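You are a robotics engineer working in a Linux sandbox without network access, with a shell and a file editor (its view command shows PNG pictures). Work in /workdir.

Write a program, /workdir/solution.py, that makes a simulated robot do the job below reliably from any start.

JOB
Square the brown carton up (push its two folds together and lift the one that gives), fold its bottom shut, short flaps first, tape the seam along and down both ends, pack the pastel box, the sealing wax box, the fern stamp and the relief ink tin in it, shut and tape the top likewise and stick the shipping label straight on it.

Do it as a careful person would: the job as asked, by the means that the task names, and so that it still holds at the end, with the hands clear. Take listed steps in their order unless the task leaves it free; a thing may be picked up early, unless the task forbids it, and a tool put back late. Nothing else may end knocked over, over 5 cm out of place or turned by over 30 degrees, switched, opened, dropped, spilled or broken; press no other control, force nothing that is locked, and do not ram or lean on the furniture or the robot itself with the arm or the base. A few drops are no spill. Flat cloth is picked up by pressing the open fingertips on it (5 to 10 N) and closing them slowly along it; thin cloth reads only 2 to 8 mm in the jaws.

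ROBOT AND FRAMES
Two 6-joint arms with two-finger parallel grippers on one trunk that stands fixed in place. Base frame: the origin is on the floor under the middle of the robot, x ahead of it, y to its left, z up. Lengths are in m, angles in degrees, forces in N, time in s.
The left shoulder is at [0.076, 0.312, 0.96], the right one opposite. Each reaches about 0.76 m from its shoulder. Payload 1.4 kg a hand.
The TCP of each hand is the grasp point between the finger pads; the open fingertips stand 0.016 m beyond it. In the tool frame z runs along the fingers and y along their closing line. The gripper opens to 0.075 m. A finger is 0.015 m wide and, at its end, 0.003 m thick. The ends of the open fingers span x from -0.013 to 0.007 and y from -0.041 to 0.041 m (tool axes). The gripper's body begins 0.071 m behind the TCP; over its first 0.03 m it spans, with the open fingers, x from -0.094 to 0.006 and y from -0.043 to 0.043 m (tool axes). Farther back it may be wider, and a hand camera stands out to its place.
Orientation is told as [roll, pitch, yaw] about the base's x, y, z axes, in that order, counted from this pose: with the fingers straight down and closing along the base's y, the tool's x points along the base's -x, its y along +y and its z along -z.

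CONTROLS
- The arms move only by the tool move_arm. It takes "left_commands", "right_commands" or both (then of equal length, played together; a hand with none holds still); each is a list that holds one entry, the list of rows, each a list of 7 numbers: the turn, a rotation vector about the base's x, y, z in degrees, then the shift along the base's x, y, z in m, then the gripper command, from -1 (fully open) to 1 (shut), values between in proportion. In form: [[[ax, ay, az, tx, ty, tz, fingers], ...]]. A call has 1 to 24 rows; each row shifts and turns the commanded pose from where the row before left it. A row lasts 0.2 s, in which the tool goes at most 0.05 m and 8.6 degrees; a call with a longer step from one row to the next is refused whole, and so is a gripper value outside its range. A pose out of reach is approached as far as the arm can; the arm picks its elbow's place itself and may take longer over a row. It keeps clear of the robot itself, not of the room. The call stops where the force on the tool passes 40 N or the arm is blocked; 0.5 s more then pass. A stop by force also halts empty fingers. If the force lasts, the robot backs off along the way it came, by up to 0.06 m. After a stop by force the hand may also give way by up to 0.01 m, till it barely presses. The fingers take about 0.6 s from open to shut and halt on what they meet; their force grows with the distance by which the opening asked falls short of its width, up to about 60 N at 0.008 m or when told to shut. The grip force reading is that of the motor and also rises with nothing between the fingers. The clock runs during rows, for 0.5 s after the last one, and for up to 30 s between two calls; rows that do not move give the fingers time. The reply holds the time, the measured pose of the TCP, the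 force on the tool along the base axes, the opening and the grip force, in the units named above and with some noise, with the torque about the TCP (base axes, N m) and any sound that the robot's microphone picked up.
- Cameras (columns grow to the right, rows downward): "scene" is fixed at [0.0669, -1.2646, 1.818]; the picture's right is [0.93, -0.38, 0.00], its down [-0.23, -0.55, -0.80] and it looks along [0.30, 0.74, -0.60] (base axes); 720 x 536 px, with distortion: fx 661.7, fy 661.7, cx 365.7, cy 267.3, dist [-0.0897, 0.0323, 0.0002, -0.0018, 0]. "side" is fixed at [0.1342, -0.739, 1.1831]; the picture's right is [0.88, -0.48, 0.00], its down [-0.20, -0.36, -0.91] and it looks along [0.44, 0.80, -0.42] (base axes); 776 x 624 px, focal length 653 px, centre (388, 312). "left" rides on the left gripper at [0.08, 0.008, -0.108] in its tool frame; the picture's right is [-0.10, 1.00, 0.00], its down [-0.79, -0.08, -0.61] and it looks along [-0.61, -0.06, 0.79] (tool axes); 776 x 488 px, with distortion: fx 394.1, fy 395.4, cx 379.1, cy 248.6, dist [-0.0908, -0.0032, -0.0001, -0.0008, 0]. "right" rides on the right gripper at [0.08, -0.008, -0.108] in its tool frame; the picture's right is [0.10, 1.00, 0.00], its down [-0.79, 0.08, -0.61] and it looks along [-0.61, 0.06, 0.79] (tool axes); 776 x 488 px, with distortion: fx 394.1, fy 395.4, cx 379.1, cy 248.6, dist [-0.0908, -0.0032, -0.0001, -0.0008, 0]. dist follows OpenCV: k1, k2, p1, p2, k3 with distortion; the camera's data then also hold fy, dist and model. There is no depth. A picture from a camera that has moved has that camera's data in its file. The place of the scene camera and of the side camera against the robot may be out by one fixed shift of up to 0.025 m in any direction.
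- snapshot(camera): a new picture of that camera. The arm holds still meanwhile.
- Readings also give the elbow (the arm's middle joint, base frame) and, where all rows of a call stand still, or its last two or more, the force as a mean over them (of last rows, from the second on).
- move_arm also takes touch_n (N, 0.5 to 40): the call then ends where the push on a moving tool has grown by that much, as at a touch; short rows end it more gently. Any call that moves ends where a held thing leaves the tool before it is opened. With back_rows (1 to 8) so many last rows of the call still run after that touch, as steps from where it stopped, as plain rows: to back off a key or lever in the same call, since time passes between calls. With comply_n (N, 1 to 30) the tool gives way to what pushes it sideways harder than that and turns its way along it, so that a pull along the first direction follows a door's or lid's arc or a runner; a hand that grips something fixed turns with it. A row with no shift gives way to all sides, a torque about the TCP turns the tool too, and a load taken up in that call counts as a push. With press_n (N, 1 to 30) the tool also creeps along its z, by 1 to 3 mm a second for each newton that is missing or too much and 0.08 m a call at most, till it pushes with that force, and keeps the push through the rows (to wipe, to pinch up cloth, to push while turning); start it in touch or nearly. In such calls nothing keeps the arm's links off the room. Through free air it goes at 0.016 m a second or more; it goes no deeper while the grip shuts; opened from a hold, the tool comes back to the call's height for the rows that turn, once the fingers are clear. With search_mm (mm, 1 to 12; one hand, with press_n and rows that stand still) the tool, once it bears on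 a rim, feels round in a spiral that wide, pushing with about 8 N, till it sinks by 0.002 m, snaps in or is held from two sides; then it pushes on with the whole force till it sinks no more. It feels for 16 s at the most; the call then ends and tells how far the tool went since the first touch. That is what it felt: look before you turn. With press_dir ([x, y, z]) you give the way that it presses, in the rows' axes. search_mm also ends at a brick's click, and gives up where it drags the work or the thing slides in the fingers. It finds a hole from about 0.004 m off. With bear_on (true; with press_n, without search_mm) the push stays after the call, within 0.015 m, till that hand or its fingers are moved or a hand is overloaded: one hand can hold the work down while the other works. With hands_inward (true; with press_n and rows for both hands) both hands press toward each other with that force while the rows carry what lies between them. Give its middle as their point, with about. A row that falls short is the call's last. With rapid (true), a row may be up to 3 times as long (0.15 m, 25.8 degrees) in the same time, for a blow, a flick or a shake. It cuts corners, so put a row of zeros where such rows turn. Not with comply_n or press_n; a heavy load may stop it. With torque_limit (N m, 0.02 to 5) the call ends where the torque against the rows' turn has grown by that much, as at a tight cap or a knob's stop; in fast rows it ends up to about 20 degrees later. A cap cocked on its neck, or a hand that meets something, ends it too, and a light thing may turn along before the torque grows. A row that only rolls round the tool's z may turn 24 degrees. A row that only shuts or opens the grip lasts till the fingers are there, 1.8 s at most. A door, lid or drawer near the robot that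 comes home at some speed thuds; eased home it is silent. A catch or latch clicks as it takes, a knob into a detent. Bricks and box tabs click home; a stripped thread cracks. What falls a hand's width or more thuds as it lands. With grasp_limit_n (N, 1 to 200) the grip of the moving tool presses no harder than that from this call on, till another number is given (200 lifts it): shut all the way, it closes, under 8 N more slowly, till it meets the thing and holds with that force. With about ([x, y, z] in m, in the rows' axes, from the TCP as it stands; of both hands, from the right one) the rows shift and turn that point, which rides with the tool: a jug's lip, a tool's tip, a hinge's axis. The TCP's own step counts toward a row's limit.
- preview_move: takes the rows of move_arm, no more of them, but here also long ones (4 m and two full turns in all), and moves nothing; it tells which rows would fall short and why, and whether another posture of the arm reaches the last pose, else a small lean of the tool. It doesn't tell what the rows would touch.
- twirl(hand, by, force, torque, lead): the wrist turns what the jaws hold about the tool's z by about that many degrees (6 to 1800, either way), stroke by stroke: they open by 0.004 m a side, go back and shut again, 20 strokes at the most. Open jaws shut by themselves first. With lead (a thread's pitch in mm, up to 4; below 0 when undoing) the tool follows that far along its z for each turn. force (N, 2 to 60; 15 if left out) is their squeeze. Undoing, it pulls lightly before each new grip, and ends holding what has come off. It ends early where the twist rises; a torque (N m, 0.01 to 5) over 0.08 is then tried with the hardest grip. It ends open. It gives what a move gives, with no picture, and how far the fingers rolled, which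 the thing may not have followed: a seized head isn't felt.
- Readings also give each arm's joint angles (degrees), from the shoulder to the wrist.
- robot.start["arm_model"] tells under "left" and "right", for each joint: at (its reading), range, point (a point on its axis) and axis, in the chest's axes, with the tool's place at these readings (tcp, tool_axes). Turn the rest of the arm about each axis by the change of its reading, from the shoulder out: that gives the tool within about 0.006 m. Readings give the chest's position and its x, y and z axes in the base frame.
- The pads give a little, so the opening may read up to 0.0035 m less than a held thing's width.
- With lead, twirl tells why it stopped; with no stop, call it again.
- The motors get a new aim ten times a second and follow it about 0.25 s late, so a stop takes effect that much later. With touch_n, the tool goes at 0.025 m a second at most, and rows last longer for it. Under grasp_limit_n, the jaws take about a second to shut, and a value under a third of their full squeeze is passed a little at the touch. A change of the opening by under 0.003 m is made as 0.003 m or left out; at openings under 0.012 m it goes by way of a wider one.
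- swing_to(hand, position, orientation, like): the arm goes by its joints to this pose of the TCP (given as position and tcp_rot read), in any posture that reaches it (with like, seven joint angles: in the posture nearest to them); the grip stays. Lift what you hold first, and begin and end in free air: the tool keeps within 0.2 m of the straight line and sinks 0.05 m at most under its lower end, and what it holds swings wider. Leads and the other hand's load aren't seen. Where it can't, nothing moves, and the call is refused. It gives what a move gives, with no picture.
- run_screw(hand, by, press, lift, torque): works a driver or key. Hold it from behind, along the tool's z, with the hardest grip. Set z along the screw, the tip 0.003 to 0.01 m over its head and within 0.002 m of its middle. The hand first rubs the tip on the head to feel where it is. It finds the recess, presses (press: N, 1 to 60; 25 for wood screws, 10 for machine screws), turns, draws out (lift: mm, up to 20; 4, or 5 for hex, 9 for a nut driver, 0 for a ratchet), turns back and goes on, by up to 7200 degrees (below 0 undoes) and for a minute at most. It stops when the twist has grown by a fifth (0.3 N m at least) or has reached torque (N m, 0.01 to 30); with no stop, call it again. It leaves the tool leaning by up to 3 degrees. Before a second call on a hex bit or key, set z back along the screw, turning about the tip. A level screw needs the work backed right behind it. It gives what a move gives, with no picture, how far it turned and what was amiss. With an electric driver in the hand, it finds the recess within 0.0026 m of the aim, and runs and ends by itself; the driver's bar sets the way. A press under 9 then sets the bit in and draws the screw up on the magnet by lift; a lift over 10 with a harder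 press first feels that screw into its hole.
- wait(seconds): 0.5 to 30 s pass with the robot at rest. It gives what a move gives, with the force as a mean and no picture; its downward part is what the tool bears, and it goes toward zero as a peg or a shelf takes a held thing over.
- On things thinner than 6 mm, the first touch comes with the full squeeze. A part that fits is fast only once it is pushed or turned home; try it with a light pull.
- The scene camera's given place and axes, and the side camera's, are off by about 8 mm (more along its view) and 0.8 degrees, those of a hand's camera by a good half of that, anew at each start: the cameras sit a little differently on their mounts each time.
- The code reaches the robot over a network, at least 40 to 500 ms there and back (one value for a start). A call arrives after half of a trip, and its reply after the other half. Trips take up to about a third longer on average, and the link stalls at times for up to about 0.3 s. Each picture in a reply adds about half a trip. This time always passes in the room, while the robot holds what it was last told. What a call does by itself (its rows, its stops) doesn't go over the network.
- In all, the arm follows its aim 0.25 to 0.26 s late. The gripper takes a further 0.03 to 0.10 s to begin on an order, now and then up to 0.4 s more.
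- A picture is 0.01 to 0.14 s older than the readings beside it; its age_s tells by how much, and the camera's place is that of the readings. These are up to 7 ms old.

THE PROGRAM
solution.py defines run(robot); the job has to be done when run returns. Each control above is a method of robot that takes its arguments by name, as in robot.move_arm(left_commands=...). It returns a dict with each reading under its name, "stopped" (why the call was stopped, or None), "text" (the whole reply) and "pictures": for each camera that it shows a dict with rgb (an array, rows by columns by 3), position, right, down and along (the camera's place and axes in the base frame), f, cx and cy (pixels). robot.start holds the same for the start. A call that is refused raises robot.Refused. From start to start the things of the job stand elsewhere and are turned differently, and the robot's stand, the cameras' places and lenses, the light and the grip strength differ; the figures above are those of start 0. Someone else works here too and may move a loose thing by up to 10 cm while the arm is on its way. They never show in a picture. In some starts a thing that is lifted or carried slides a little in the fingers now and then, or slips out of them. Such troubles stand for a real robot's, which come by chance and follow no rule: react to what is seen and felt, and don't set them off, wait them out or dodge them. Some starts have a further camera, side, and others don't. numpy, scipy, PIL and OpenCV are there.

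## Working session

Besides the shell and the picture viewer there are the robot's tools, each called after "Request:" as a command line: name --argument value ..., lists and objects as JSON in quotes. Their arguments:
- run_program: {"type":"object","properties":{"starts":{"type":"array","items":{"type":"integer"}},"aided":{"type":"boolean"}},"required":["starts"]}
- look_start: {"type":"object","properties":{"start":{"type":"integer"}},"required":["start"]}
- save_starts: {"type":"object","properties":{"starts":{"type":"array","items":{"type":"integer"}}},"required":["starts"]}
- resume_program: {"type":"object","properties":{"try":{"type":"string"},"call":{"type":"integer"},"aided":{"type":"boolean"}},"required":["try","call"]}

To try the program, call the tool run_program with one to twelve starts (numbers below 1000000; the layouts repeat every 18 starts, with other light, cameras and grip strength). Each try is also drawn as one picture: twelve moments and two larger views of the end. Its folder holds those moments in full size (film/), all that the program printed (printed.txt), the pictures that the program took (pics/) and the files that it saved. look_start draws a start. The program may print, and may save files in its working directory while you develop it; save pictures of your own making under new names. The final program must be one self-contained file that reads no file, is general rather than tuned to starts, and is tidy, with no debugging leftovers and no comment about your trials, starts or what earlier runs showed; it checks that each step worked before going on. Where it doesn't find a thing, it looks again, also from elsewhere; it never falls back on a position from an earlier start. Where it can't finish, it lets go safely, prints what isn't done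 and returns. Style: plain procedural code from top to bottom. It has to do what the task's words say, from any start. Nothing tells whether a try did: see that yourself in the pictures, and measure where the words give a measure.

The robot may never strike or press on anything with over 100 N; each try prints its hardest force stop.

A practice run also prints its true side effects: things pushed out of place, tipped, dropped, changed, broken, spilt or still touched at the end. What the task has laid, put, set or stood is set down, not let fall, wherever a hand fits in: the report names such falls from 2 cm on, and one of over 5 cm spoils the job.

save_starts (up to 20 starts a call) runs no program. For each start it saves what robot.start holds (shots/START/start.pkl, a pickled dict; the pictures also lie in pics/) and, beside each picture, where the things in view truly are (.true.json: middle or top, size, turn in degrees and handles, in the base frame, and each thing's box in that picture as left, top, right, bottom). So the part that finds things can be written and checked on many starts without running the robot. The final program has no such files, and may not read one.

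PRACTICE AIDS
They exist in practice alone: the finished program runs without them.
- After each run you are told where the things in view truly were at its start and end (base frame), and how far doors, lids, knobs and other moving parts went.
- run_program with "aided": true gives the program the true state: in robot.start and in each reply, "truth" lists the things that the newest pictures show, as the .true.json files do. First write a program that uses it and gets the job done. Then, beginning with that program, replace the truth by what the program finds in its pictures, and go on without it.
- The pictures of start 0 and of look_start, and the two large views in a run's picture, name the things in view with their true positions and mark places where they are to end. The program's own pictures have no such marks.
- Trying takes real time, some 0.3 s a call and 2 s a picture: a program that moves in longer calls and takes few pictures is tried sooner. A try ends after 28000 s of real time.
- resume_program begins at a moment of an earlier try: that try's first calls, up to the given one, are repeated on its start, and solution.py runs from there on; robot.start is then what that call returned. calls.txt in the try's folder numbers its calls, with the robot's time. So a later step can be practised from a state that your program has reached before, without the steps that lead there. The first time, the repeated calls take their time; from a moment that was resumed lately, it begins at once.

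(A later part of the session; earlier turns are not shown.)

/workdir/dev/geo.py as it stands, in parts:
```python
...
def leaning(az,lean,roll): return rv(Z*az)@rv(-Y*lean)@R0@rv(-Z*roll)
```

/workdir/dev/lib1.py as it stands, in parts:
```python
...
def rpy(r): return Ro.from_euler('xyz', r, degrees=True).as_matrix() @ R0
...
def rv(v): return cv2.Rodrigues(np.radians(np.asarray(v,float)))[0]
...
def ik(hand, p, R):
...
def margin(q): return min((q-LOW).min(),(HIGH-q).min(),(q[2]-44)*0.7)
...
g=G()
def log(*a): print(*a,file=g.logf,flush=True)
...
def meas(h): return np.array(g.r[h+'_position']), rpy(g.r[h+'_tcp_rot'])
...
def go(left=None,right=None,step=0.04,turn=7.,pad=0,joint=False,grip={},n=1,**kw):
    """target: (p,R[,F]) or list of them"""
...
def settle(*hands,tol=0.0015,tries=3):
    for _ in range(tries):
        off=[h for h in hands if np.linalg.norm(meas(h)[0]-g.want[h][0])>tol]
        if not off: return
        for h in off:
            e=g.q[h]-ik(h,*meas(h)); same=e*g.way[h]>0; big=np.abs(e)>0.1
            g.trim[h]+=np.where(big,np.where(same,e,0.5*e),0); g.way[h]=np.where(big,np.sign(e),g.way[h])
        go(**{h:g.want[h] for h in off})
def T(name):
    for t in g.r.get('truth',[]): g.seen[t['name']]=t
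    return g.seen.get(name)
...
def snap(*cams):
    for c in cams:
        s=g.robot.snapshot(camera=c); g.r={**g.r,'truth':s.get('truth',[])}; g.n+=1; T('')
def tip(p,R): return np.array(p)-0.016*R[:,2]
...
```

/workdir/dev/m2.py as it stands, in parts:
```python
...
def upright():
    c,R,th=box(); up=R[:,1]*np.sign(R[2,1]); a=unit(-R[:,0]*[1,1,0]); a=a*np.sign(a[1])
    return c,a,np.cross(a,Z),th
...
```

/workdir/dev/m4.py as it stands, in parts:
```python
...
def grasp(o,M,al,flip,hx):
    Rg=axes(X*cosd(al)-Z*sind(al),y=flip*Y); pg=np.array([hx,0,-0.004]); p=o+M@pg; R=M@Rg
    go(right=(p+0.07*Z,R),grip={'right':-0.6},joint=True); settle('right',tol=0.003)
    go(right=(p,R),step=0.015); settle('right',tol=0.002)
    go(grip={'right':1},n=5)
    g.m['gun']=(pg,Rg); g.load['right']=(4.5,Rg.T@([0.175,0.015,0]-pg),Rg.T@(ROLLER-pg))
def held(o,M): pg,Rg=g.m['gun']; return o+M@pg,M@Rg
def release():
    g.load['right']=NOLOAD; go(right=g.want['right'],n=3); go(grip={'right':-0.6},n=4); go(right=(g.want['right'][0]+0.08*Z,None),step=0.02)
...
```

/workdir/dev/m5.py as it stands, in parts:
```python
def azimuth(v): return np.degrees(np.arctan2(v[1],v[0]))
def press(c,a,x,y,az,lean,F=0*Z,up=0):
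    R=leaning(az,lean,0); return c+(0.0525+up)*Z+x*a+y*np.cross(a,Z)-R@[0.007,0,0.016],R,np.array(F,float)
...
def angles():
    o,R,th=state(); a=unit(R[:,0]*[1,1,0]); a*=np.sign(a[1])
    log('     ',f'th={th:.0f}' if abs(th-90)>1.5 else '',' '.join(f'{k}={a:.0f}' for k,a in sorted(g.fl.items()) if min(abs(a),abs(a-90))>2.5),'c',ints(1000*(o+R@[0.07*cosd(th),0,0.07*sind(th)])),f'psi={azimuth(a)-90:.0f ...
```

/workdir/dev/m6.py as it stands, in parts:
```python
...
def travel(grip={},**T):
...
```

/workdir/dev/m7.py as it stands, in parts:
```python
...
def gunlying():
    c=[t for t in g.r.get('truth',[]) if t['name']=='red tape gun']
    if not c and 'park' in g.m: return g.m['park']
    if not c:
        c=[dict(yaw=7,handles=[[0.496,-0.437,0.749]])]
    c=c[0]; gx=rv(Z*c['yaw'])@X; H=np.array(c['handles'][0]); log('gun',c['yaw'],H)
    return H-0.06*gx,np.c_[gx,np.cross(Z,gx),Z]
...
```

View /workdir/view/b.jpg

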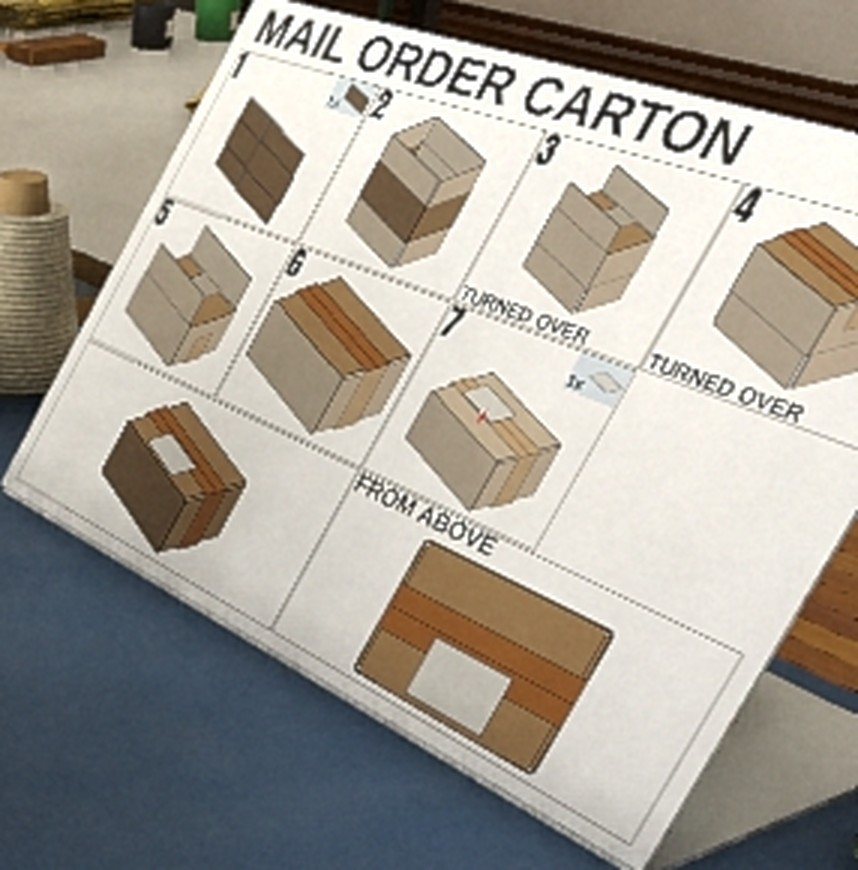

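```bash
cd /workdir; cat > dev/m9.py <<'EOF'
def label():
    t=T('shipping label'); P=np.array(t['centre']); az=t['yaw']+90; d=rv(Z*az)@X; c,a,f,th=upright(); k=azimuth(-a); E=P-0.027*d
    spot=c+0.0535*Z-0.036*f+0.027*a
    def at(Q,az,lean,roll): R=leaning(az,lean,roll); return tip(Q,R),R
    C=[(min(20,*[margin(ik('left',*p)) for p in (at(E,az,l,r),at(E-0.07*d,az,l,r),at(spot,k,62,r))])+l*0.3,l,r) for l in (55,62,70) for r in (90,-90)]
    _,lean,r=max(C); log(max(C))
    travel(left=at(E-0.045*d+0.02*Z,az,lean,r),grip={'left':0.1}); go(left=at(E-0.03*d,az,lean,r)); settle('left',tol=0.002); snap('left')
    go(left=at(E,az,lean,r),step=0.01); settle('left',tol=0.002); go(grip={'left':1},n=4); snap('left'); log(T('shipping label'))
    go(left=[at(E-0.02*d+0.01*Z,az,lean,r),at(E-0.08*d+0.04*Z,az,lean,r)],step=0.008); snap('left'); log(T('shipping label'))
    go(left=at(E-0.1*d+0.1*Z,az,lean,r)); travel(left=at(spot+0.06*Z,k,62,r)); settle('left',tol=0.002); snap('left','side'); log(T('shipping label'))
    for up in (0.035,0.02,0.01,0.004):
        go(left=at(spot+up*Z,k,62,r),step=0.006); log(T('shipping label'))
    snap('left','side'); go(grip={'left':0.8},n=4); log(T('shipping label'))
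    go(left=at(spot+0.004*Z+0.04*a,k,62,r),step=0.006); log(T('shipping label')); snap('left','side')
    go(left=at(spot+0.05*Z+0.05*a,k,62,r)); log(T('shipping label')); snap('side')
def gunback():
    o,M=gunlying(); grasp(o,M,65,1,0.09); M1=rv(Z*7); o1=np.array([0.496,-0.437,0.749])-0.06*M1[:,0]
    go(right=[held(o+0.02*Z,M),held(o1+0.02*Z,M1),held(o1,M1)],step=0.015,turn=5); release()
EOF
cat > dev/e40.py <<'EOF'
def main():
    gunback(); travel(right=(np.array([0.30,-0.42,0.98]),rpy([0,-10,0]))); label()
EOF
dev/b e40; sed -i "s/^def log(\*a): .*/def log(*a): print(*[{k:v for k,v in x.items() if k in('centre','yaw','tilt','foot_top_z')}.values() if isinstance(x,dict) else x for x in a],file=g.logf,flush=True)/" dev/lib1.py; dev/b e40
```

```text
(no output)
```

Request:
resume_program --try "060_start0" --call 363 --aided true

```text
start 0: the program ran to its end; ended at 890 s after 37 calls; force stops 0; side effects: none; picture: runs/061_start0/film.png
truly, at the start (base frame, m): brown carton middle [0.54, -0.063, 0.722], turned -111.0 degrees; pastel box middle [0.405, 0.252, 0.731], turned -26.0 degrees; brown carton inside top [0.498, -0.047, 0.793], turned -111.0 degrees; sealing wax box middle [0.414, 0.148, 0.73], turned -4.0 degrees; fern stamp middle [0.572, 0.229, 0.732], turned -149.0 degrees; relief ink tin middle [0.535, 0.124, 0.737], turned 62.0 degrees; shipping label middle [0.703, 0.185, 0.795], turned -78.0 degrees; brown carton back bottom flap middle [0.409, -0.163, 0.731], turned to 0.0 degrees (shut 90.0, open 0.0); brown carton front bottom flap middle [0.459, -0.032, 0.722], turned to 0.0 degrees (shut 90.0, open 0.0); brown carton right bottom flap middle [0.4, -0.197, 0.724], turned to -0.0 degrees (shut 90.0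, open 0.0); brown carton left bottom flap middle [0.476, -0.001, 0.728], turned to 0.0 degrees (shut 90.0, open 0.0); brown carton back wall middle [0.489, -0.194, 0.731], turned to 178.0 degrees (shut 90.0, open 0.0); brown carton right wall middle [0.477, -0.227, 0.724], turned to 2.0 degrees (shut 90.0, open 0.0); brown carton left wall middle [0.553, -0.031, 0.728], turned to 2.0 degrees (shut 90.0, open 0.0); brown carton back top flap middle [0.57, -0.225, 0.731], turned to 0.0 degrees (shut 90.0, open 0.0); brown carton right top flap middle [0.554, -0.256, 0.724], turned to -0.0 degrees (shut 90.0, open 0.0)
truly, at the end (base frame, m): brown carton middle [0.51, -0.04, 0.773], turned -41.0 degrees; shipping label middle [0.441, -0.111, 0.826], turned -125.0 degrees; brown carton left top flap middle [0.41, -0.048, 0.819], turned to 89.7 degrees (shut 90.0, open 0.0); brown carton back top flap middle [0.44, -0.123, 0.823], turned to 90.0 degrees (shut 90.0, open 0.0); brown carton left wall middle [0.383, -0.025, 0.772], turned to 89.0 degrees (shut 90.0, open 0.0); brown carton front top flap middle [0.486, -0.067, 0.823], turned to 89.8 degrees (shut 90.0, open 0.0); brown carton back wall middle [0.417, -0.15, 0.772], turned to 91.0 degrees (shut 90.0, open 0.0); brown carton right top flap middle [0.517, -0.142, 0.819], turned to 89.7 degrees (shut 90.0, open 0.0); brown carton back bottom flap middle [0.44, -0.123, 0.722], turned to 89.9 degrees (shut 90.0, open 0.0); brown carton right wall middle [0.544, -0.165, 0.772], turned to 89.0 degrees (shut 90.0, open 0.0); label feeder middle [0.561, 0.089, 0.757], turned -63.0 degrees; red tape gun middle [0.583, -0.409, 0.749], turned 9.0 degrees
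truly, parts that move: brown carton back bottom flap turns from 90 (shut) to 0 (open) degrees: 0 at the start, 0 to 90 on the way, 89.9 at the end; brown carton front bottom flap turns from 90 (shut) to 0 (open) degrees: 0 at the start, 0 to 90 on the way, 90 at the end; brown carton right bottom flap turns from 90 (shut) to 0 (open) degrees: -0 at the start, -0 to -0 on the way, -0 at the end; brown carton left bottom flap turns from 90 (shut) to 0 (open) degrees: 0 at the start, 0 to 89.7 on the way, 89.7 at the end; brown carton back wall turns from 90 (shut) to 0 (open) degrees: 178 at the start, 90.9 to 178 on the way, 91 at the end; brown carton right wall turns from 90 (shut) to 0 (open) degrees: 2 at the start, 2 to 89.1 on the way, 89 at the end; brown carton left wall turns from 90 (shut) to 0 (open) degrees: 2 at the start, 2 to 89.1 on the way, 89 at the end; brown carton back top flap turns from 90 (shut) to 0 (open) degrees: 0 at the start, 0 to 90.4 on the way, 90 at the end
```

```bash
cd /workdir; dev/r | cut -c1-150 | sed 's/dict_values//g'; dev/pics "" 0.6 4
```

```text
/workdir/runs/061_start0
resumed /workdir/runs/060_start0/hist.pkl 822.7 822.7gun 65.0 [ 0.486 -0.512 0.749]
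t830.0 R e-5,3,-4/1 F0,0,1
t831.2 R e4,0,1/1 F0,0,1
t832.4 R e-1,0,0/0 F0,0,1
t834.4 R e0,-1,-1/0 F0,0,0
t836.8 R e-1,0,-2/1 F0,0,-1
t841.0 R e3,-2,2/1 F1,0,-1
t842.6 R e-3,-1,-6/1 F0,0,1
t844.6 R e-3,-1,-6/1 F0,0,1
t846.4 R e0,1,-6/1 F-1,0,2 travel right 4 (0, 0)
t849.2 R e0,3,0/0 F-1,0,1(41.0, 70, -90) travel left 3 (0, 6)
t854.1 L e-1,1,0/0 F0,0,0
t855.4 L e0,0,1/0 F0,0,0
t857.8 L e1,1,2/0 F0,0,0
t859.0 L e0,-1,-1/0 F0,0,0
t861.2 L e3,-1,8/3 F0,0,-1([[0.704, 0.185, 0.798], -78.0, 1, [0.795, 0.801]])
t865.4 L e1,7,-28/3 F-10,-2,7([[0.622, 0.176, 0.8], -79.0, 1, [0.795, 0.805]])
t867.5 L e-16,6,-63/9 F-6,-1,12 travel left 16 (0, 0)
t870.6 L e-3,1,-4/1 F1,-1,-1
t871.8 L e1,0,1/0 F1,-1,-1([[0.444, -0.113, 0.858], -125.0, 37, [0.83, 0.887]])
t875.4 L e1,0,1/0 F0,0,0([[0.449, -0.115, 0.844], -125.0, 22, [0.825, 0.862]])
t877.0 L e0,1,-1/0 F1,-1,0([[0.449, -0.116, 0.835], -125.0, 6, [0.825, 0.846]])
t878.5 L e2,-2,8/2 F0,0,0([[0.451, -0.119, 0.834], -125.0, 5, [0.825, 0.844]])
t879.7 L e3,-3,13/2 F1,0,-1([[0.452, -0.12, 0.834], -125.0, 5, [0.825, 0.843]])
t883.3 L e3,-6,15/3 F0,0,-1([[0.451, -0.121, 0.833], -125.0, 4, [0.825, 0.841]])
t885.8 L e4,-5,16/3 F0,0,-1([[0.441, -0.111, 0.826], -125.0, 0, [0.825, 0.826]])
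t888.6 L e-1,1,2/0 F1,-1,-1([[0.441, -0.111, 0.826], -125.0, 0, [0.825, 0.826]])
```

View /workdir/view/b.jpg

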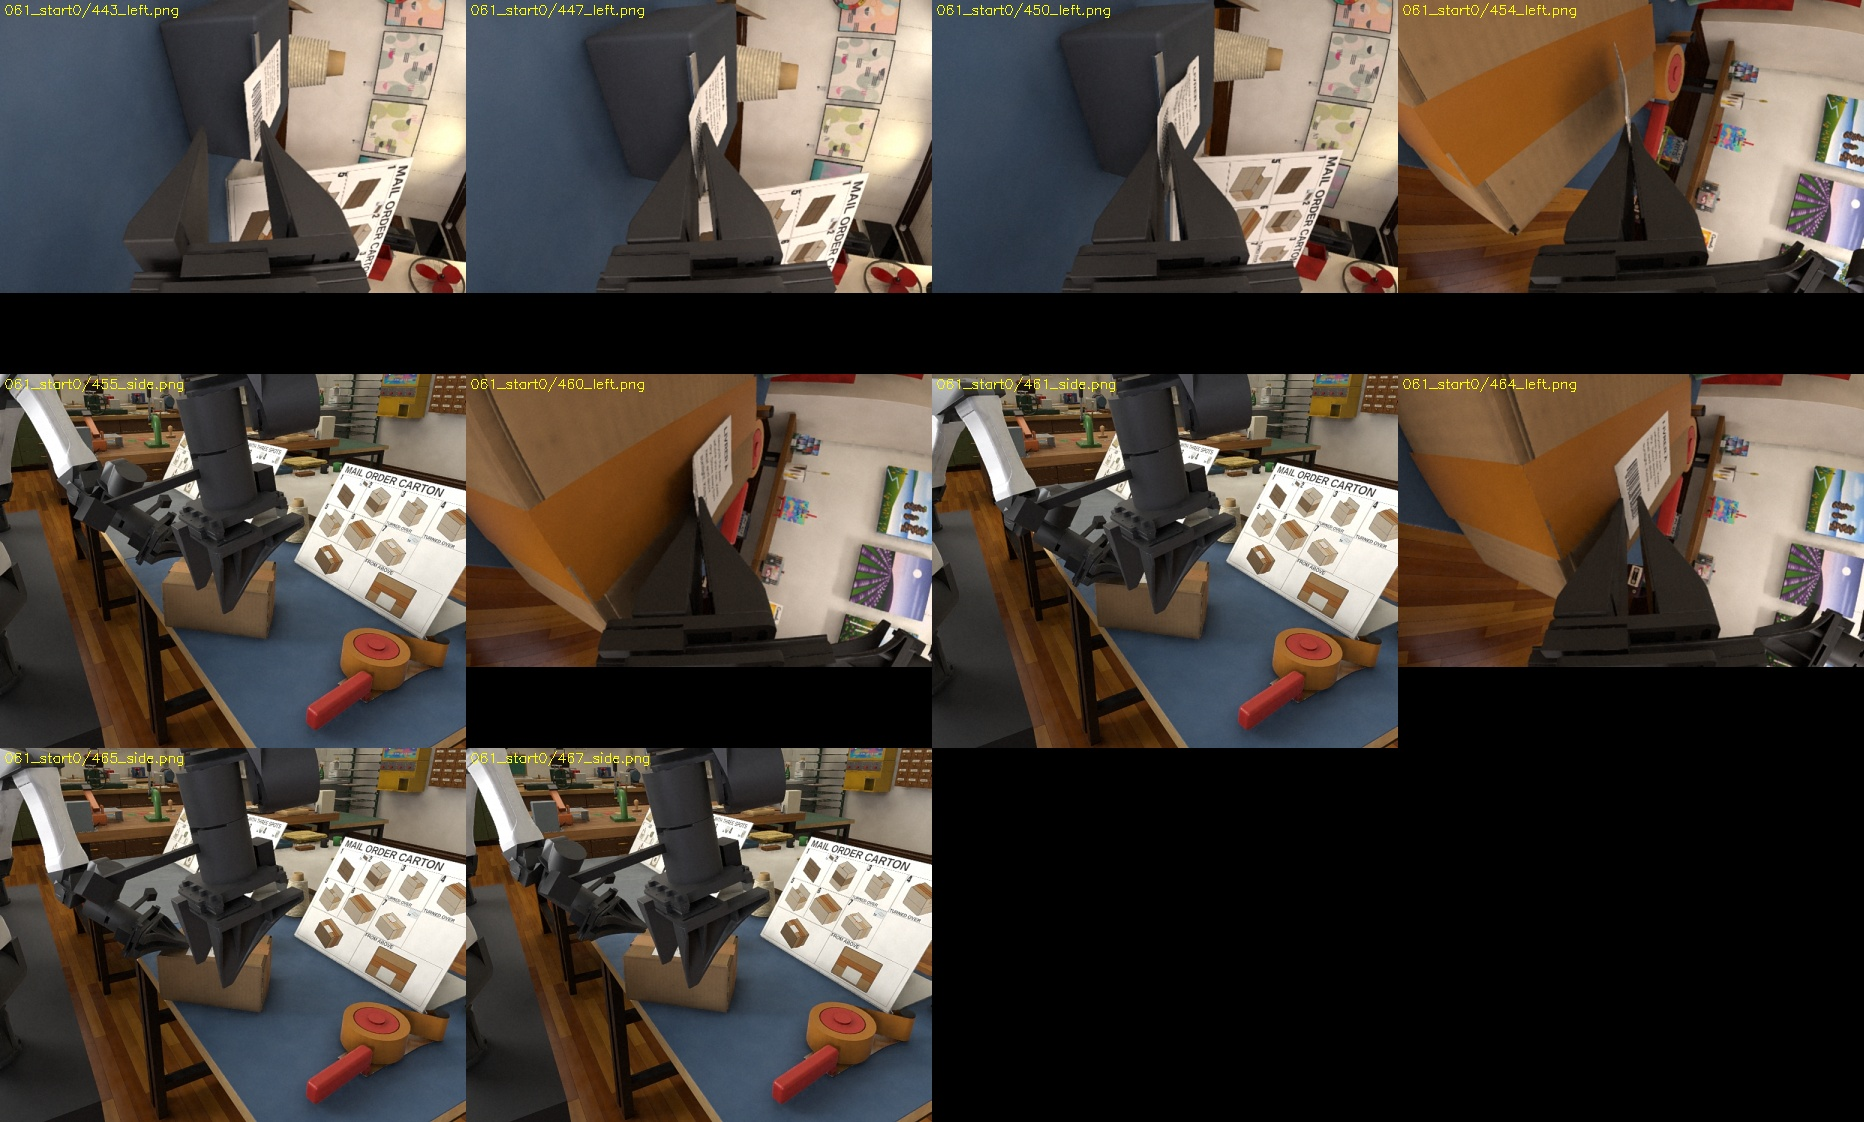

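```bash
cd /workdir; grep -n "849.2" runs/061_start0/calls.txt; python3 - <<'EOF'
s=open('/workdir/dev/m9.py').read()
a=s.index("    go(left=[at(E-0.02*d"); b=s.index("def gunback")
s=s[:a]+'''    for fw,up in ((0.004,0.012),(0.016,0.028),(0.03,0.045),(0.045,0.062),(0.055,0.08),(0.055,0.10)):
        go(left=at(E+fw*d+up*Z,az,lean,r),step=0.005); log(T('shipping label'))
    snap('left')
    go(left=at(E-0.06*d+0.11*Z,az,lean,r)); travel(left=at(spot+0.06*Z,k,58,r)); settle('left',tol=0.002); snap('left','side'); log(T('shipping label'))
    for up in (0.035,0.02,0.012):
        go(left=at(spot+up*Z,k,58,r),step=0.006); log(T('shipping label'))
    go(grip={'left':0.75},n=4); log(T('shipping label'))
    go(left=at(spot+0.012*Z+0.03*a,k,58,r),step=0.006); log(T('shipping label')); angles()
    go(left=at(spot+0.07*Z+0.03*a,k,58,r)); log(T('shipping label'))
    L=lambda x,F,up=0:press(c,a,x,-0.036,k,15,-F*Z,up)
    travel(left=L(-0.035,0,0.03),grip={'left':0.1}); go(left=L(-0.035,3),n=4); go(left=L(0.035,3),step=0.008); go(left=L(0.035,0,0.04)); angles(); log(T('shipping label')); snap('left','side')
'''+s[b:]
open('/workdir/dev/m9.py','w').write(s)
EOF
cat > dev/e41.py <<'EOF'
def main():
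    travel(right=(np.array([0.20,-0.60,0.98]),rpy([0,-10,-60]))); label()
EOF
dev/b e41; cat dev/truecam.py; ls runs/014_start2 runs/014_start2/pics | head -30; grep -l "look(" dev/e*.py
```

```text
374:374 849.2 s move_arm
import sys,pickle,json,itertools; sys.path.insert(0,'/workdir/dev')
from cam import *; from lib0 import *
from scipy.optimize import least_squares
def moved(pic,x):
    R=rv(x[3:6]); return {**pic,'position':pic['position']+x[:3]/1000,'right':R@pic['right'],'down':R@pic['down'],'along':R@pic['along']}
def truecam(s,c):
    d=pickle.load(open(f'/workdir/shots/{s}/start.pkl','rb')); pic=d['pictures'][c]; H,W=pic['rgb'].shape[:2]
    T=json.load(open(f'/workdir/shots/{s}/pics/000_{c}.true.json'))['things']; O=[]
    for t in T:
        if 'box' in t and 'size' in t and 'centre' in t and 'tin' not in t['name']:
            P=np.array(list(itertools.product((-.5,.5),repeat=3)))*t['size']@rv([0,0,t['yaw']]).T+t['centre']
            b=np.array(t['box'],float); ok=np.array([b[0]>1,b[1]>1,b[2]<W-2,b[3]<H-2])
            O.append((P,b,ok))
    def f(x):
        p=moved(pic,x); r=[x[:3]/10,x[3:]/4]
        for P,b,ok in O:
            u=project(p,P); r.append((np.r_[u.min(0),u.max(0)]+0.5-b)*ok)
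        return np.concatenate(r)
    o=least_squares(f,np.zeros(6),loss='soft_l1')
    return d,pic,o.x,len(O),np.sqrt(np.mean(o.fun[6:]**2)) if O else 0
if __name__=='__main__':
  for s in range(18):
    out=f'{s:2d}'
    for c in ('left','right','scene'):
        d,pic,x,n,e=truecam(s,c); out+=f' | {c[0]} n={n} e={e:.1f} '+' '.join(f'{a:5.1f}' for a in x)
    print(out)
runs/014_start2:
calls.txt
film
film.png
hist.pkl
log.txt
pics
printed.txt
rec.pkl
solution.py

runs/014_start2/pics:
000_left.json
000_left.png
000_right.json
000_right.png
000_scene.json
000_scene.png
000_side.json
000_side.png
002_left.json
002_left.png
003_right.json
003_right.png
017_left.json
017_left.png
018_right.json
018_right.png
030_left.json
030_left.png
dev/e3.py
dev/e38.py
```

Request:
resume_program --try "061_start0" --call 374 --aided true

```text
start 0: the program ran to its end; ended at 895 s after 26 calls; force stops 0; side effects: none; picture: runs/062_start0/film.png
truly, at the start (base frame, m): brown carton middle [0.54, -0.063, 0.722], turned -111.0 degrees; pastel box middle [0.405, 0.252, 0.731], turned -26.0 degrees; brown carton inside top [0.498, -0.047, 0.793], turned -111.0 degrees; sealing wax box middle [0.414, 0.148, 0.73], turned -4.0 degrees; fern stamp middle [0.572, 0.229, 0.732], turned -149.0 degrees; relief ink tin middle [0.535, 0.124, 0.737], turned 62.0 degrees; shipping label middle [0.703, 0.185, 0.795], turned -78.0 degrees; brown carton back bottom flap middle [0.409, -0.163, 0.731], turned to 0.0 degrees (shut 90.0, open 0.0); brown carton front bottom flap middle [0.459, -0.032, 0.722], turned to 0.0 degrees (shut 90.0, open 0.0); brown carton right bottom flap middle [0.4, -0.197, 0.724], turned to -0.0 degrees (shut 90.0, open 0.0);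 brown carton left bottom flap middle [0.476, -0.001, 0.728], turned to 0.0 degrees (shut 90.0, open 0.0); brown carton back wall middle [0.489, -0.194, 0.731], turned to 178.0 degrees (shut 90.0, open 0.0); brown carton right wall middle [0.477, -0.227, 0.724], turned to 2.0 degrees (shut 90.0, open 0.0); brown carton left wall middle [0.553, -0.031, 0.728], turned to 2.0 degrees (shut 90.0, open 0.0); brown carton back top flap middle [0.57, -0.225, 0.731], turned to 0.0 degrees (shut 90.0, open 0.0); brown carton right top flap middle [0.554, -0.256, 0.724], turned to -0.0 degrees (shut 90.0, open 0.0)
truly, at the end (base frame, m): brown carton middle [0.516, -0.047, 0.772], turned -40.0 degrees; shipping label middle [0.445, -0.121, 0.826], turned -136.0 degrees; brown carton left top flap middle [0.417, -0.056, 0.819], turned to 89.7 degrees (shut 90.0, open 0.0); brown carton back top flap middle [0.448, -0.131, 0.823], turned to 90.0 degrees (shut 90.0, open 0.0); brown carton front top flap middle [0.493, -0.074, 0.823], turned to 89.8 degrees (shut 90.0, open 0.0); brown carton left wall middle [0.389, -0.033, 0.772], turned to 89.0 degrees (shut 90.0, open 0.0); brown carton back wall middle [0.425, -0.158, 0.772], turned to 91.0 degrees (shut 90.0, open 0.0); brown carton right top flap middle [0.525, -0.149, 0.819], turned to 89.7 degrees (shut 90.0, open 0.0); brown carton right wall middle [0.552, -0.172, 0.772], turned to 89.0 degrees (shut 90.0, open 0.0); red tape gun middle [0.583, -0.409, 0.749], turned 9.0 degrees; label feeder middle [0.72, 0.199, 0.757], turned -85.0 degrees
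truly, parts that move: brown carton back bottom flap turns from 90 (shut) to 0 (open) degrees: 0 at the start, 0 to 90 on the way, 90 at the end; brown carton front bottom flap turns from 90 (shut) to 0 (open) degrees: 0 at the start, 0 to 90 on the way, 90 at the end; brown carton right bottom flap turns from 90 (shut) to 0 (open) degrees: -0 at the start, -0 to -0 on the way, -0 at the end; brown carton left bottom flap turns from 90 (shut) to 0 (open) degrees: 0 at the start, 0 to 0 on the way, 0 at the end; brown carton back wall turns from 90 (shut) to 0 (open) degrees: 178 at the start, 91 to 178 on the way, 91 at the end; brown carton right wall turns from 90 (shut) to 0 (open) degrees: 2 at the start, 2 to 89 on the way, 89 at the end; brown carton left wall turns from 90 (shut) to 0 (open) degrees: 2 at the start, 2 to 89 on the way, 89 at the end; brown carton back top flap turns from 90 (shut) to 0 (open) degrees: 0 at the start, 0 to 90 on the way, 90 at the end
```

```bash
cd /workdir; dev/r | cut -c1-150 | sed 's/dict_values//g'; dev/pics "" 0.5 4; tail -45 runs/014_start2/solution.py; python3 dev/truecam.py
```

```text
/workdir/runs/062_start0
resumed /workdir/runs/061_start0/hist.pkl 849.2 849.2 travel right 112 (0, 0)
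t852.5 R e0,0,-3/1 F0,0,1(41.0, 70, -90) travel left 3 (0, 6)
t857.5 L e-1,0,1/0 F0,0,0
t858.8 L e0,0,0/0 F0,0,0
t861.1 L e1,1,1/1 F0,0,0
t863.4 L e4,1,8/2 F0,0,-1([[0.704, 0.185, 0.8], -78.0, 1, [0.795, 0.804]])
t865.7 L e0,1,-2/1 F0,0,-1([[0.704, 0.185, 0.8], -78.0, 1, [0.795, 0.805]])
t867.5 L e-10,-2,-16/2 F4,1,0([[0.704, 0.186, 0.801], -78.0, 1, [0.795, 0.806]])
t869.5 L e-20,3,-32/6 F7,0,2([[0.708, 0.192, 0.801], -82.0, 1, [0.795, 0.808]])
t871.6 L e-19,4,-31/6 F8,0,1([[0.723, 0.196, 0.815], -83.0, 9, [0.803, 0.827]])
t873.6 L e-17,4,-35/6 F5,0,3([[0.735, 0.198, 0.823], -83.0, 16, [0.807, 0.839]])
t875.4 L e-16,4,-53/7 F3,0,3([[0.735, 0.198, 0.824], -83.0, 17, [0.807, 0.84]])
t877.7 L e2,-5,18/3 F0,1,-1 travel left 16 (0, 0)
t881.0 L e0,0,-2/0 F0,0,0
t882.2 L e-1,1,-1/1 F-1,0,1([[0.44, -0.116, 0.854], -136.0, 40, [0.825, 0.883]])
t885.7 L e-1,-1,1/0 F1,-1,0([[0.445, -0.122, 0.843], -136.0, 22, [0.825, 0.862]])
t887.4 L e-2,0,0/0 F1,-1,0([[0.446, -0.122, 0.835], -136.0, 4, [0.825, 0.846]])
t888.8 L e0,-2,6/1 F1,-1,-1([[0.448, -0.124, 0.834], -136.0, 2, [0.825, 0.844]])
t890.6 L e0,-2,8/1 F1,-1,-1([[0.446, -0.122, 0.833], -136.0, 11, [0.825, 0.842]])
t892.6 L e4,-4,8/1 F-2,1,1([[0.445, -0.121, 0.826], -136.0, 2, [0.825, 0.827]]) c 471,-103,772 psi=50 
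t894.1 L e0,1,0/0 F0,0,0([[0.445, -0.121, 0.826], -136.0, 2, [0.825, 0.827]]) travel left 39 (0, 6) WARN ('left', array([47., 70., 13., 77.
    pl=tip(E-0.020*v,RL); pr=tip(B+0.16*u-0.09*v,RR)
    go(left=[(pl+0.14*Z,RL),(pl+0.025*Z,RL)],right=[(pr+0.14*Z,RR),(pr+0.025*Z,RR)],grip={'left':1,'right':1})
    go(left=(pl-0.008*Z,RL),right=(pr-0.008*Z,RR),step=0.006)
    dl=meas('left')[0][2]-pl[2]; dr=meas('right')[0][2]-pr[2]; pl=pl+dl*Z; log(dl,dr)
    go(left=(pl+0.009*Z,RL),right=(pr+(dr+0.02)*Z,RR)); settle('left'); settle('left')
    for w in (0.5,0.2,0,-0.2,-0.4,-0.6,-0.8,-1): go(grip={'left':w})
    angles(); snap('left')
    go(left=(pl-0.010*Z+0.002*v,RL),step=0.003); angles(); log('height',meas('left')[0][2]-pl[2])
    pl=meas('left')[0]; g.load['left']=(0,np.zeros(3),np.array([0,0.038,0.014]))
    go(left=(pl-0.006*Z,RL,-22*Z),n=5); angles(); snap('left')
    A,B,u,v=carton(); B=B-0.104*v+dr*Z
    go(right=(tip(B+0.15*u+0.002*Z,RR),RR),step=0.006); settle('right'); settle('right')
    go(right=(tip(B+0.13*u+0.001*Z,RR),RR),step=0.004); angles()
    go(right=(tip(B+0.13*u+0.001*Z,RR),RR,-6*u),n=4); angles(); snap('right')
    for th in (6,10,14,18,24,32,40,50):
        go(right=(tip(arc(B,u,th,0.133)-0.008*Z,RR),RR,-7*u+min(th/6,4)*Z),step=0.004); angles()
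        if th in (14,32): snap('left','scene')
        if th>=32 and rw()<4: return
    for th in ():
        go(right=(tip(arc(B,u,th,0.135)-0.008*Z,RR),RR,-5*u+2*cosd(th)*Z),step=0.006); angles()
    snap('left','right','scene','side')
    go(right=(g.want['right'][0]+0.12*u,RR),step=0.015); angles()
    g.r=g.robot.wait(seconds=3); angles()
    go(left=[(pl+0.01*Z,RL),(pl+0.04*Z-0.06*v,RL)],step=0.02); angles(); snap('scene','side')

def ident():
    rng=np.random.default_rng(g.no); A,B,u,v=carton(); mid=A+0.175*u; rec=[]
    for k in range(14):
        P={}
        for h,sg in (('left',1),('right',-1)):
            while True:
                p=np.array([rng.uniform(0.30,0.48),-0.08+sg*rng.uniform(0.17,0.36),rng.uniform(0.86,1.02)])
                z=unit([rng.uniform(-0.3,0.7),rng.uniform(-0.5,0.5),-1]); t=mid+[0.05,0,0]+rng.normal(0,0.07,3)*[1,1,0]
                R=rv(z*rng.uniform(-30,30))@axes(z,x=p-t); q=ik(h,p,R); eye=p+R@[0.08,0,-0.108]
                if margin(q)>14 and unit(t-eye)@(R@[-0.61,0,0.79])>cosd(22) and eye[0]>0.27: break
            P[h]=(p,R)
        go(**P,joint=True)
        for h in P: g.robot.snapshot(camera=h); rec.append((h,len(g.hist)-1))
        Q={h:ik(h,*P[h]) for h in P}
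        for i in range(7):
            go(**{h:fk(h,Q[h]+rng.normal(0,(0.7,1.5,2.5)[k%3],6)) for h in P},n=(1,4)[k%2])
            if i==3 and k<4: go(**{h:g.want[h] for h in P},n=8)
        if k%3==2:
            for h in P: g.robot.snapshot(camera=h); rec.append((h,len(g.hist)-1))
    pickle.dump(rec,open('rec.pkl','wb'))
 0 | l n=3 e=9.8   3.9   0.1   5.9  -2.3   0.4  -0.7 | r n=3 e=11.5  -9.3   8.2  -2.2   1.4  -3.0   1.3 | s n=4 e=0.7  -2.1  -5.8   1.9  -0.7   0.2   0.1
 1 | l n=6 e=17.6  -0.9  79.7 -12.6 -12.6  -0.1  -1.3 | r n=5 e=10.2 -43.4   8.4 -21.3   0.1  -6.7  -3.6 | s n=5 e=1.4   0.1  -1.3   0.3  -0.6   0.9   0.3
 2 | l n=5 e=4.0  -2.3  -3.9 -24.6  -5.7   0.5   8.3 | r n=3 e=10.6  -1.1   5.2  30.9  -3.1  -1.1   0.3 | s n=4 e=0.5  -0.0  -3.5  -0.6  -0.9   1.1  -0.7
 3 | l n=5 e=1.4  -6.9   2.0  -5.0   0.5  -0.3   0.8 | r n=3 e=16.1   1.4   6.1  -0.3  -2.2   0.2   2.4 | s n=4 e=0.5  -6.5  -7.9  -0.0   0.1   0.8   0.1
 4 | l n=5 e=4.3  10.3  67.9   1.4  -4.9   1.4  -8.3 | r n=3 e=2.9  -0.8   1.1  -3.6   1.3  -3.2  -0.9 | s n=4 e=0.7   4.3  25.5  -4.4  -0.4  -0.1  -0.2
 5 | l n=5 e=16.3   2.1 118.5 -39.2 -19.1  -1.8  -3.6 | r n=3 e=1.8  14.2 -12.7  13.5  -2.7   4.6   2.6 | s n=4 e=0.5  -1.3  -6.2   4.0  -0.7   0.1   0.3
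 6 | l n=5 e=25.9   8.5  47.9 -13.7  -4.0   0.0  -6.7 | r n=4 e=6.0  14.4  -5.0   2.5  -1.8   1.8   1.2 | s n=4 e=3.7  -3.2  12.8 -10.2   0.4  -0.4   0.6
 7 | l n=5 e=9.0   7.2  37.3   5.5  -4.5  -1.5  -3.4 | r n=3 e=9.0  -3.1   4.3   8.4  -6.4   2.1  -0.4 | s n=4 e=0.5   2.6  -2.0  -0.4  -0.3  -0.7  -0.4
 8 | l n=5 e=10.7  -1.2  -8.2  -5.3  -2.3   2.3   2.0 | r n=3 e=0.8   5.0  -7.1   6.0  -0.8   3.0  -2.0 | s n=4 e=0.6   7.2  -0.9  -1.1  -0.0   0.0  -0.5
 9 | l n=5 e=6.4   4.4  18.6  -7.1  -5.1   1.6   2.1 | r n=4 e=6.0 -12.0  19.5  13.2  -3.3  -0.7  -1.8 | s n=5 e=11.1   7.1  11.3   7.1  -1.4  -0.3   0.2
10 | l n=5 e=4.7  -2.7  68.7  -7.2  -8.1   2.3  -5.0 | r n=4 e=6.4 -13.2 -16.5 -29.9   1.9   0.4  -0.9 | s n=4 e=2.6  -1.8 -26.0   1.3  -0.8  -0.3  -0.1
11 | l n=5 e=8.1 -36.1  26.7 -50.0  -4.9  -6.5   1.0 | r n=4 e=8.6 -33.7   1.1   0.4   0.3  -6.1  -0.1 | s n=4 e=5.6  -5.3  -9.1   1.7  -0.9  -0.3  -0.4
12 | l n=5 e=2.0 -11.2  -0.2   3.3  -2.5  -0.2   1.4 | r n=4 e=12.1  -7.9  -0.8   3.2  -1.6   1.2  -2.9 | s n=4 e=0.4  -4.4  -3.1   0.6  -0.5   1.5  -0.0
13 | l n=3 e=10.3  -9.0   7.5  11.6   1.9  -2.8  -2.6 | r n=3 e=5.0  -3.7  -5.9   4.0  -0.2  -0.9   1.8 | s n=5 e=8.9  35.6  12.5 -14.1   0.2   0.3  -1.1
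14 | l n=6 e=5.4  20.6  43.4   0.1  -3.4   5.3  -6.2 | r n=3 e=1.0   8.1  -1.0   0.4  -1.9   2.0   0.8 | s n=4 e=2.3  -3.1 -24.0   3.2  -1.0   0.3   0.4
15 | l n=6 e=9.5  -2.9  15.4   8.5  -0.5   0.4  -1.4 | r n=5 e=8.8 -27.1  -1.0  -9.7   0.3  -3.8  -0.4 | s n=4 e=2.9 -10.4 -14.3   4.8  -0.9  -2.4  -0.4
16 | l n=5 e=13.2   9.4  40.1  51.2  -3.4  11.6   8.1 | r n=4 e=3.6 -26.8  -2.0 -15.3   1.2  -4.6  -2.9 | s n=4 e=0.5   6.6  14.0  -1.5  -0.8  -0.2   0.3
17 | l n=4 e=8.9   2.8  -9.2  -3.2   1.3  -0.1   1.7 | r n=3 e=10.0  -0.6  -7.4  -0.8  -1.0   1.9  -1.4 | s n=5 e=11.3  11.9  -6.4   1.9  -0.2   0.6  -0.2
```

View /workdir/view/b.jpg

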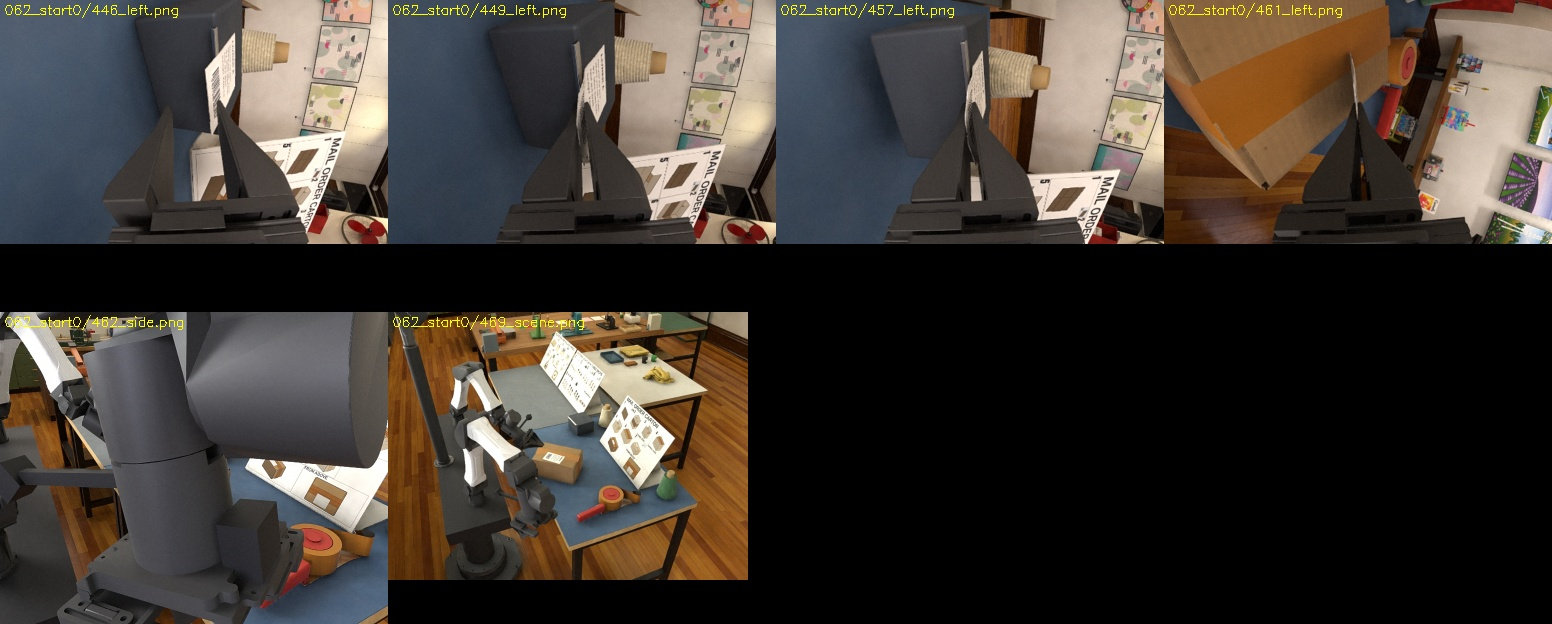

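```bash
cd /workdir; grep -n "863.4" runs/062_start0/calls.txt; cat > dev/e42.py <<'EOF'
def main():
    p,R=g.want['left'][:2]; d=rv(Z*12)@X
    for up in (0.015,0.03,0.045,0.06,0.075,0.09,0.105,0.12,0.14,0.16):
        go(left=(p+up*Z,R),step=0.005); log(T('shipping label'),T('label feeder'),np.round(g.r['left_wrist_force']))
        if up in (0.045,0.09,0.12): snap('left')
        if T('shipping label')['foot_top_z'][0]>0.84: break
EOF
dev/b e42
```

```text
380:380 863.4 s move_arm
```

Request:
resume_program --try "062_start0" --call 380 --aided true

```text
start 0: the program ran to its end; ended at 884 s after 14 calls; force stops 0; side effects: order label feed is still touched; order label is still touched; order label does not stay where it was left; picture: runs/063_start0/film.png
truly, at the start (base frame, m): brown carton middle [0.54, -0.063, 0.722], turned -111.0 degrees; pastel box middle [0.405, 0.252, 0.731], turned -26.0 degrees; brown carton inside top [0.498, -0.047, 0.793], turned -111.0 degrees; sealing wax box middle [0.414, 0.148, 0.73], turned -4.0 degrees; fern stamp middle [0.572, 0.229, 0.732], turned -149.0 degrees; relief ink tin middle [0.535, 0.124, 0.737], turned 62.0 degrees; shipping label middle [0.703, 0.185, 0.795], turned -78.0 degrees; brown carton back bottom flap middle [0.409, -0.163, 0.731], turned to 0.0 degrees (shut 90.0, open 0.0); brown carton front bottom flap middle [0.459, -0.032, 0.722], turned to 0.0 degrees (shut 90.0, open 0.0); brown carton right bottom flap middle [0.4, -0.197, 0.724], turned to -0.0 degrees (shut 90.0, open 0.0); brown carton left bottom flap middle [0.476, -0.001, 0.728], turned to 0.0 degrees (shut 90.0, open 0.0); brown carton back wall middle [0.489, -0.194, 0.731], turned to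 178.0 degrees (shut 90.0, open 0.0); brown carton right wall middle [0.477, -0.227, 0.724], turned to 2.0 degrees (shut 90.0, open 0.0); brown carton left wall middle [0.553, -0.031, 0.728], turned to 2.0 degrees (shut 90.0, open 0.0); brown carton back top flap middle [0.57, -0.225, 0.731], turned to 0.0 degrees (shut 90.0, open 0.0); brown carton right top flap middle [0.554, -0.256, 0.724], turned to -0.0 degrees (shut 90.0, open 0.0)
truly, at the end (base frame, m): brown carton middle [0.516, -0.046, 0.772], turned -40.0 degrees; shipping label middle [0.667, 0.191, 0.82], turned -80.0 degrees; label feeder middle [0.693, 0.195, 0.771], turned -80.0 degrees; cream twine cone middle [0.885, 0.187, 0.787], turned -90.0 degrees; brown carton front top flap middle [0.493, -0.074, 0.823], turned to 89.8 degrees (shut 90.0, open 0.0); brown carton front bottom flap middle [0.493, -0.074, 0.722], turned to 90.0 degrees (shut 90.0, open 0.0); brown carton left top flap middle [0.417, -0.055, 0.819], turned to 89.7 degrees (shut 90.0, open 0.0); brown carton left wall middle [0.389, -0.033, 0.772], turned to 89.0 degrees (shut 90.0, open 0.0); brown carton right top flap middle [0.525, -0.148, 0.819], turned to 89.7 degrees (shut 90.0, open 0.0); brown carton back top flap middle [0.448, -0.13, 0.823], turned to 90.0 degrees (shut 90.0, open 0.0); brown carton right wall middle [0.552, -0.171, 0.772], turned to 89.0 degrees (shut 90.0, open 0.0); brown carton back bottom flap middle [0.448, -0.13, 0.722], turned to 90.0 degrees (shut 90.0, open 0.0); brown carton back wall middle [0.425, -0.157, 0.772], turned to 91.0 degrees (shut 90.0, open 0.0); leaflet middle [0.874, 0.53, 0.853], turned -90.0 degrees; leaflet middle [0.869, -0.165, 0.853], turned -90.0 degrees
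truly, parts that move: brown carton back bottom flap turns from 90 (shut) to 0 (open) degrees: 0 at the start, 0 to 90 on the way, 90 at the end; brown carton front bottom flap turns from 90 (shut) to 0 (open) degrees: 0 at the start, 0 to 90 on the way, 90 at the end; brown carton right bottom flap turns from 90 (shut) to 0 (open) degrees: -0 at the start, -0 to -0 on the way, -0 at the end; brown carton left bottom flap turns from 90 (shut) to 0 (open) degrees: 0 at the start, 0 to 0 on the way, 0 at the end; brown carton back wall turns from 90 (shut) to 0 (open) degrees: 178 at the start, 91 to 178 on the way, 91 at the end; brown carton right wall turns from 90 (shut) to 0 (open) degrees: 2 at the start, 2 to 89 on the way, 89 at the end; brown carton left wall turns from 90 (shut) to 0 (open) degrees: 2 at the start, 2 to 89 on the way, 89 at the end; brown carton back top flap turns from 90 (shut) to 0 (open) degrees: 0 at the start, 0 to 90 on the way, 90 at the end
```

```bash
cd /workdir; dev/r | cut -c1-190 | sed 's/dict_values//g'; dev/crop left 250 0 600 330 1.3 3
```

```text
/workdir/runs/063_start0
resumed /workdir/runs/062_start0/hist.pkl 863.4 863.4
t865.0 L e3,0,-4/2 F-3,0,1([[0.704, 0.185, 0.8], -78.0, 1, [0.795, 0.805]]) ([[0.741, 0.193, 0.757], -78.0, 0, [0.72, 0.795]]) [ 8. -1. -7.]
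t866.6 L e3,-1,-18/3 F-7,0,4([[0.703, 0.186, 0.801], -79.0, 1, [0.795, 0.806]]) ([[0.74, 0.193, 0.757], -79.0, 0, [0.72, 0.795]]) [11. -1. -9.]
t868.2 L e-1,0,-31/4 F-8,0,6([[0.699, 0.186, 0.801], -79.0, 1, [0.795, 0.807]]) ([[0.736, 0.194, 0.757], -79.0, 0, [0.72, 0.795]]) [ 12. -2. -10.]
t870.6 L e-5,1,-45/6 F-9,0,7([[0.695, 0.187, 0.801], -79.0, 1, [0.795, 0.807]]) ([[0.731, 0.194, 0.757], -79.0, 0, [0.72, 0.795]]) [ 11. -2. -12.]
t872.2 L e-8,1,-59/8 F-9,0,9([[0.69, 0.187, 0.802], -79.0, 1, [0.795, 0.809]]) ([[0.727, 0.194, 0.757], -79.0, 0, [0.72, 0.795]]) [ 11. -1. -12.]
t873.9 L e-13,2,-72/10 F-9,0,11([[0.685, 0.188, 0.802], -79.0, 1, [0.795, 0.809]]) ([[0.722, 0.194, 0.757], -79.0, 0, [0.72, 0.795]]) [ 10. -2. -14.
t876.3 L e-17,2,-83/12 F-8,0,13([[0.681, 0.188, 0.803], -80.0, 1, [0.796, 0.81]]) ([[0.717, 0.194, 0.759], -80.0, 1, [0.72, 0.798]]) [ 8. -1. -16.]
t877.9 L e-18,3,-90/12 F-8,0,13([[0.679, 0.188, 0.809], -80.0, 4, [0.8, 0.818]]) ([[0.712, 0.195, 0.763], -80.0, 5, [0.72, 0.806]]) [ 6. 1. -16.]
t880.5 L e-20,4,-98/14 F-8,-1,14([[0.677, 0.189, 0.817], -81.0, 11, [0.804, 0.831]]) ([[0.705, 0.195, 0.769], -80.0, 11, [0.72, 0.819]]) [ 5. -0. -1
t882.8 L e-29,6,-119/17 F-1,0,0FAIL stopped in row 4 (left hand): the arm was blocked (hand on something outside); the commanded pose is now the measured one
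```

View /workdir/view/b.jpg

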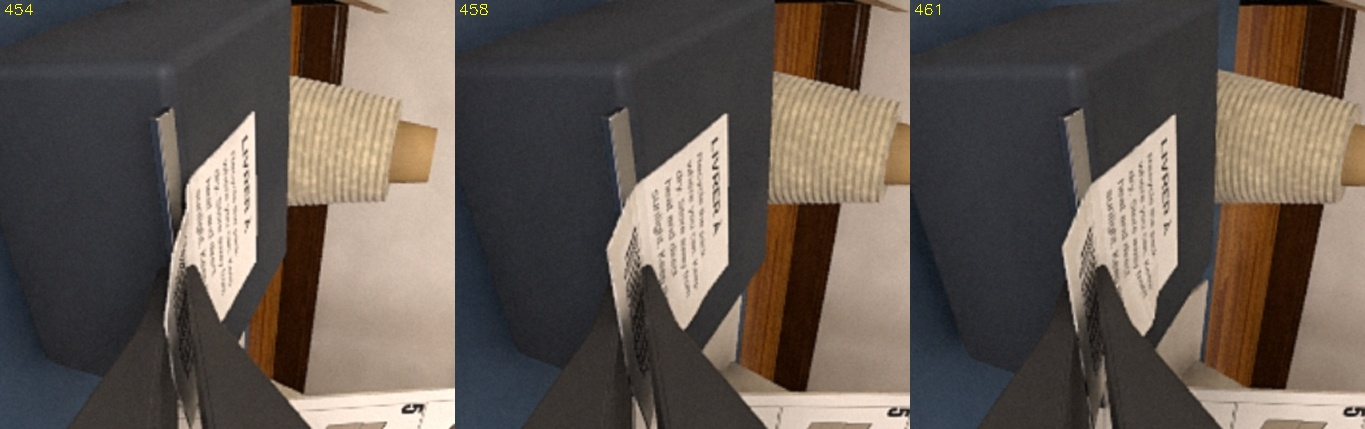

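```bash
cd /workdir; cat > dev/e42.py <<'EOF'
def main():
    p,R=g.want['left'][:2]; d=rv(Z*12)@X; E=p+0.016*R[:,2]
    def at(Q,lean,F): R=leaning(12,lean,-90); return tip(Q,R),R,F
    def here(): p,R=meas('left'); return p+0.016*R[:,2]
    go(left=at(E+0.005*Z+0.002*d,38,1*Z),turn=4); log(T('shipping label'),T('label feeder')); snap('left')
    for k,(fw,up) in enumerate(((0.5,2),(1,3),(1.5,4),(2,5),(2,6),(3,7),(3,8),(3,9),(3,9))):
        go(left=at(here()+0.002*Z,38,fw*d+up*Z),step=0.005,n=3); log(T('shipping label'),T('label feeder'))
        if k in (2,5): snap('left')
        if T('shipping label')['foot_top_z'][0]>0.81: break
    snap('left')
EOF
dev/b e42
```

```text
(no output)
```

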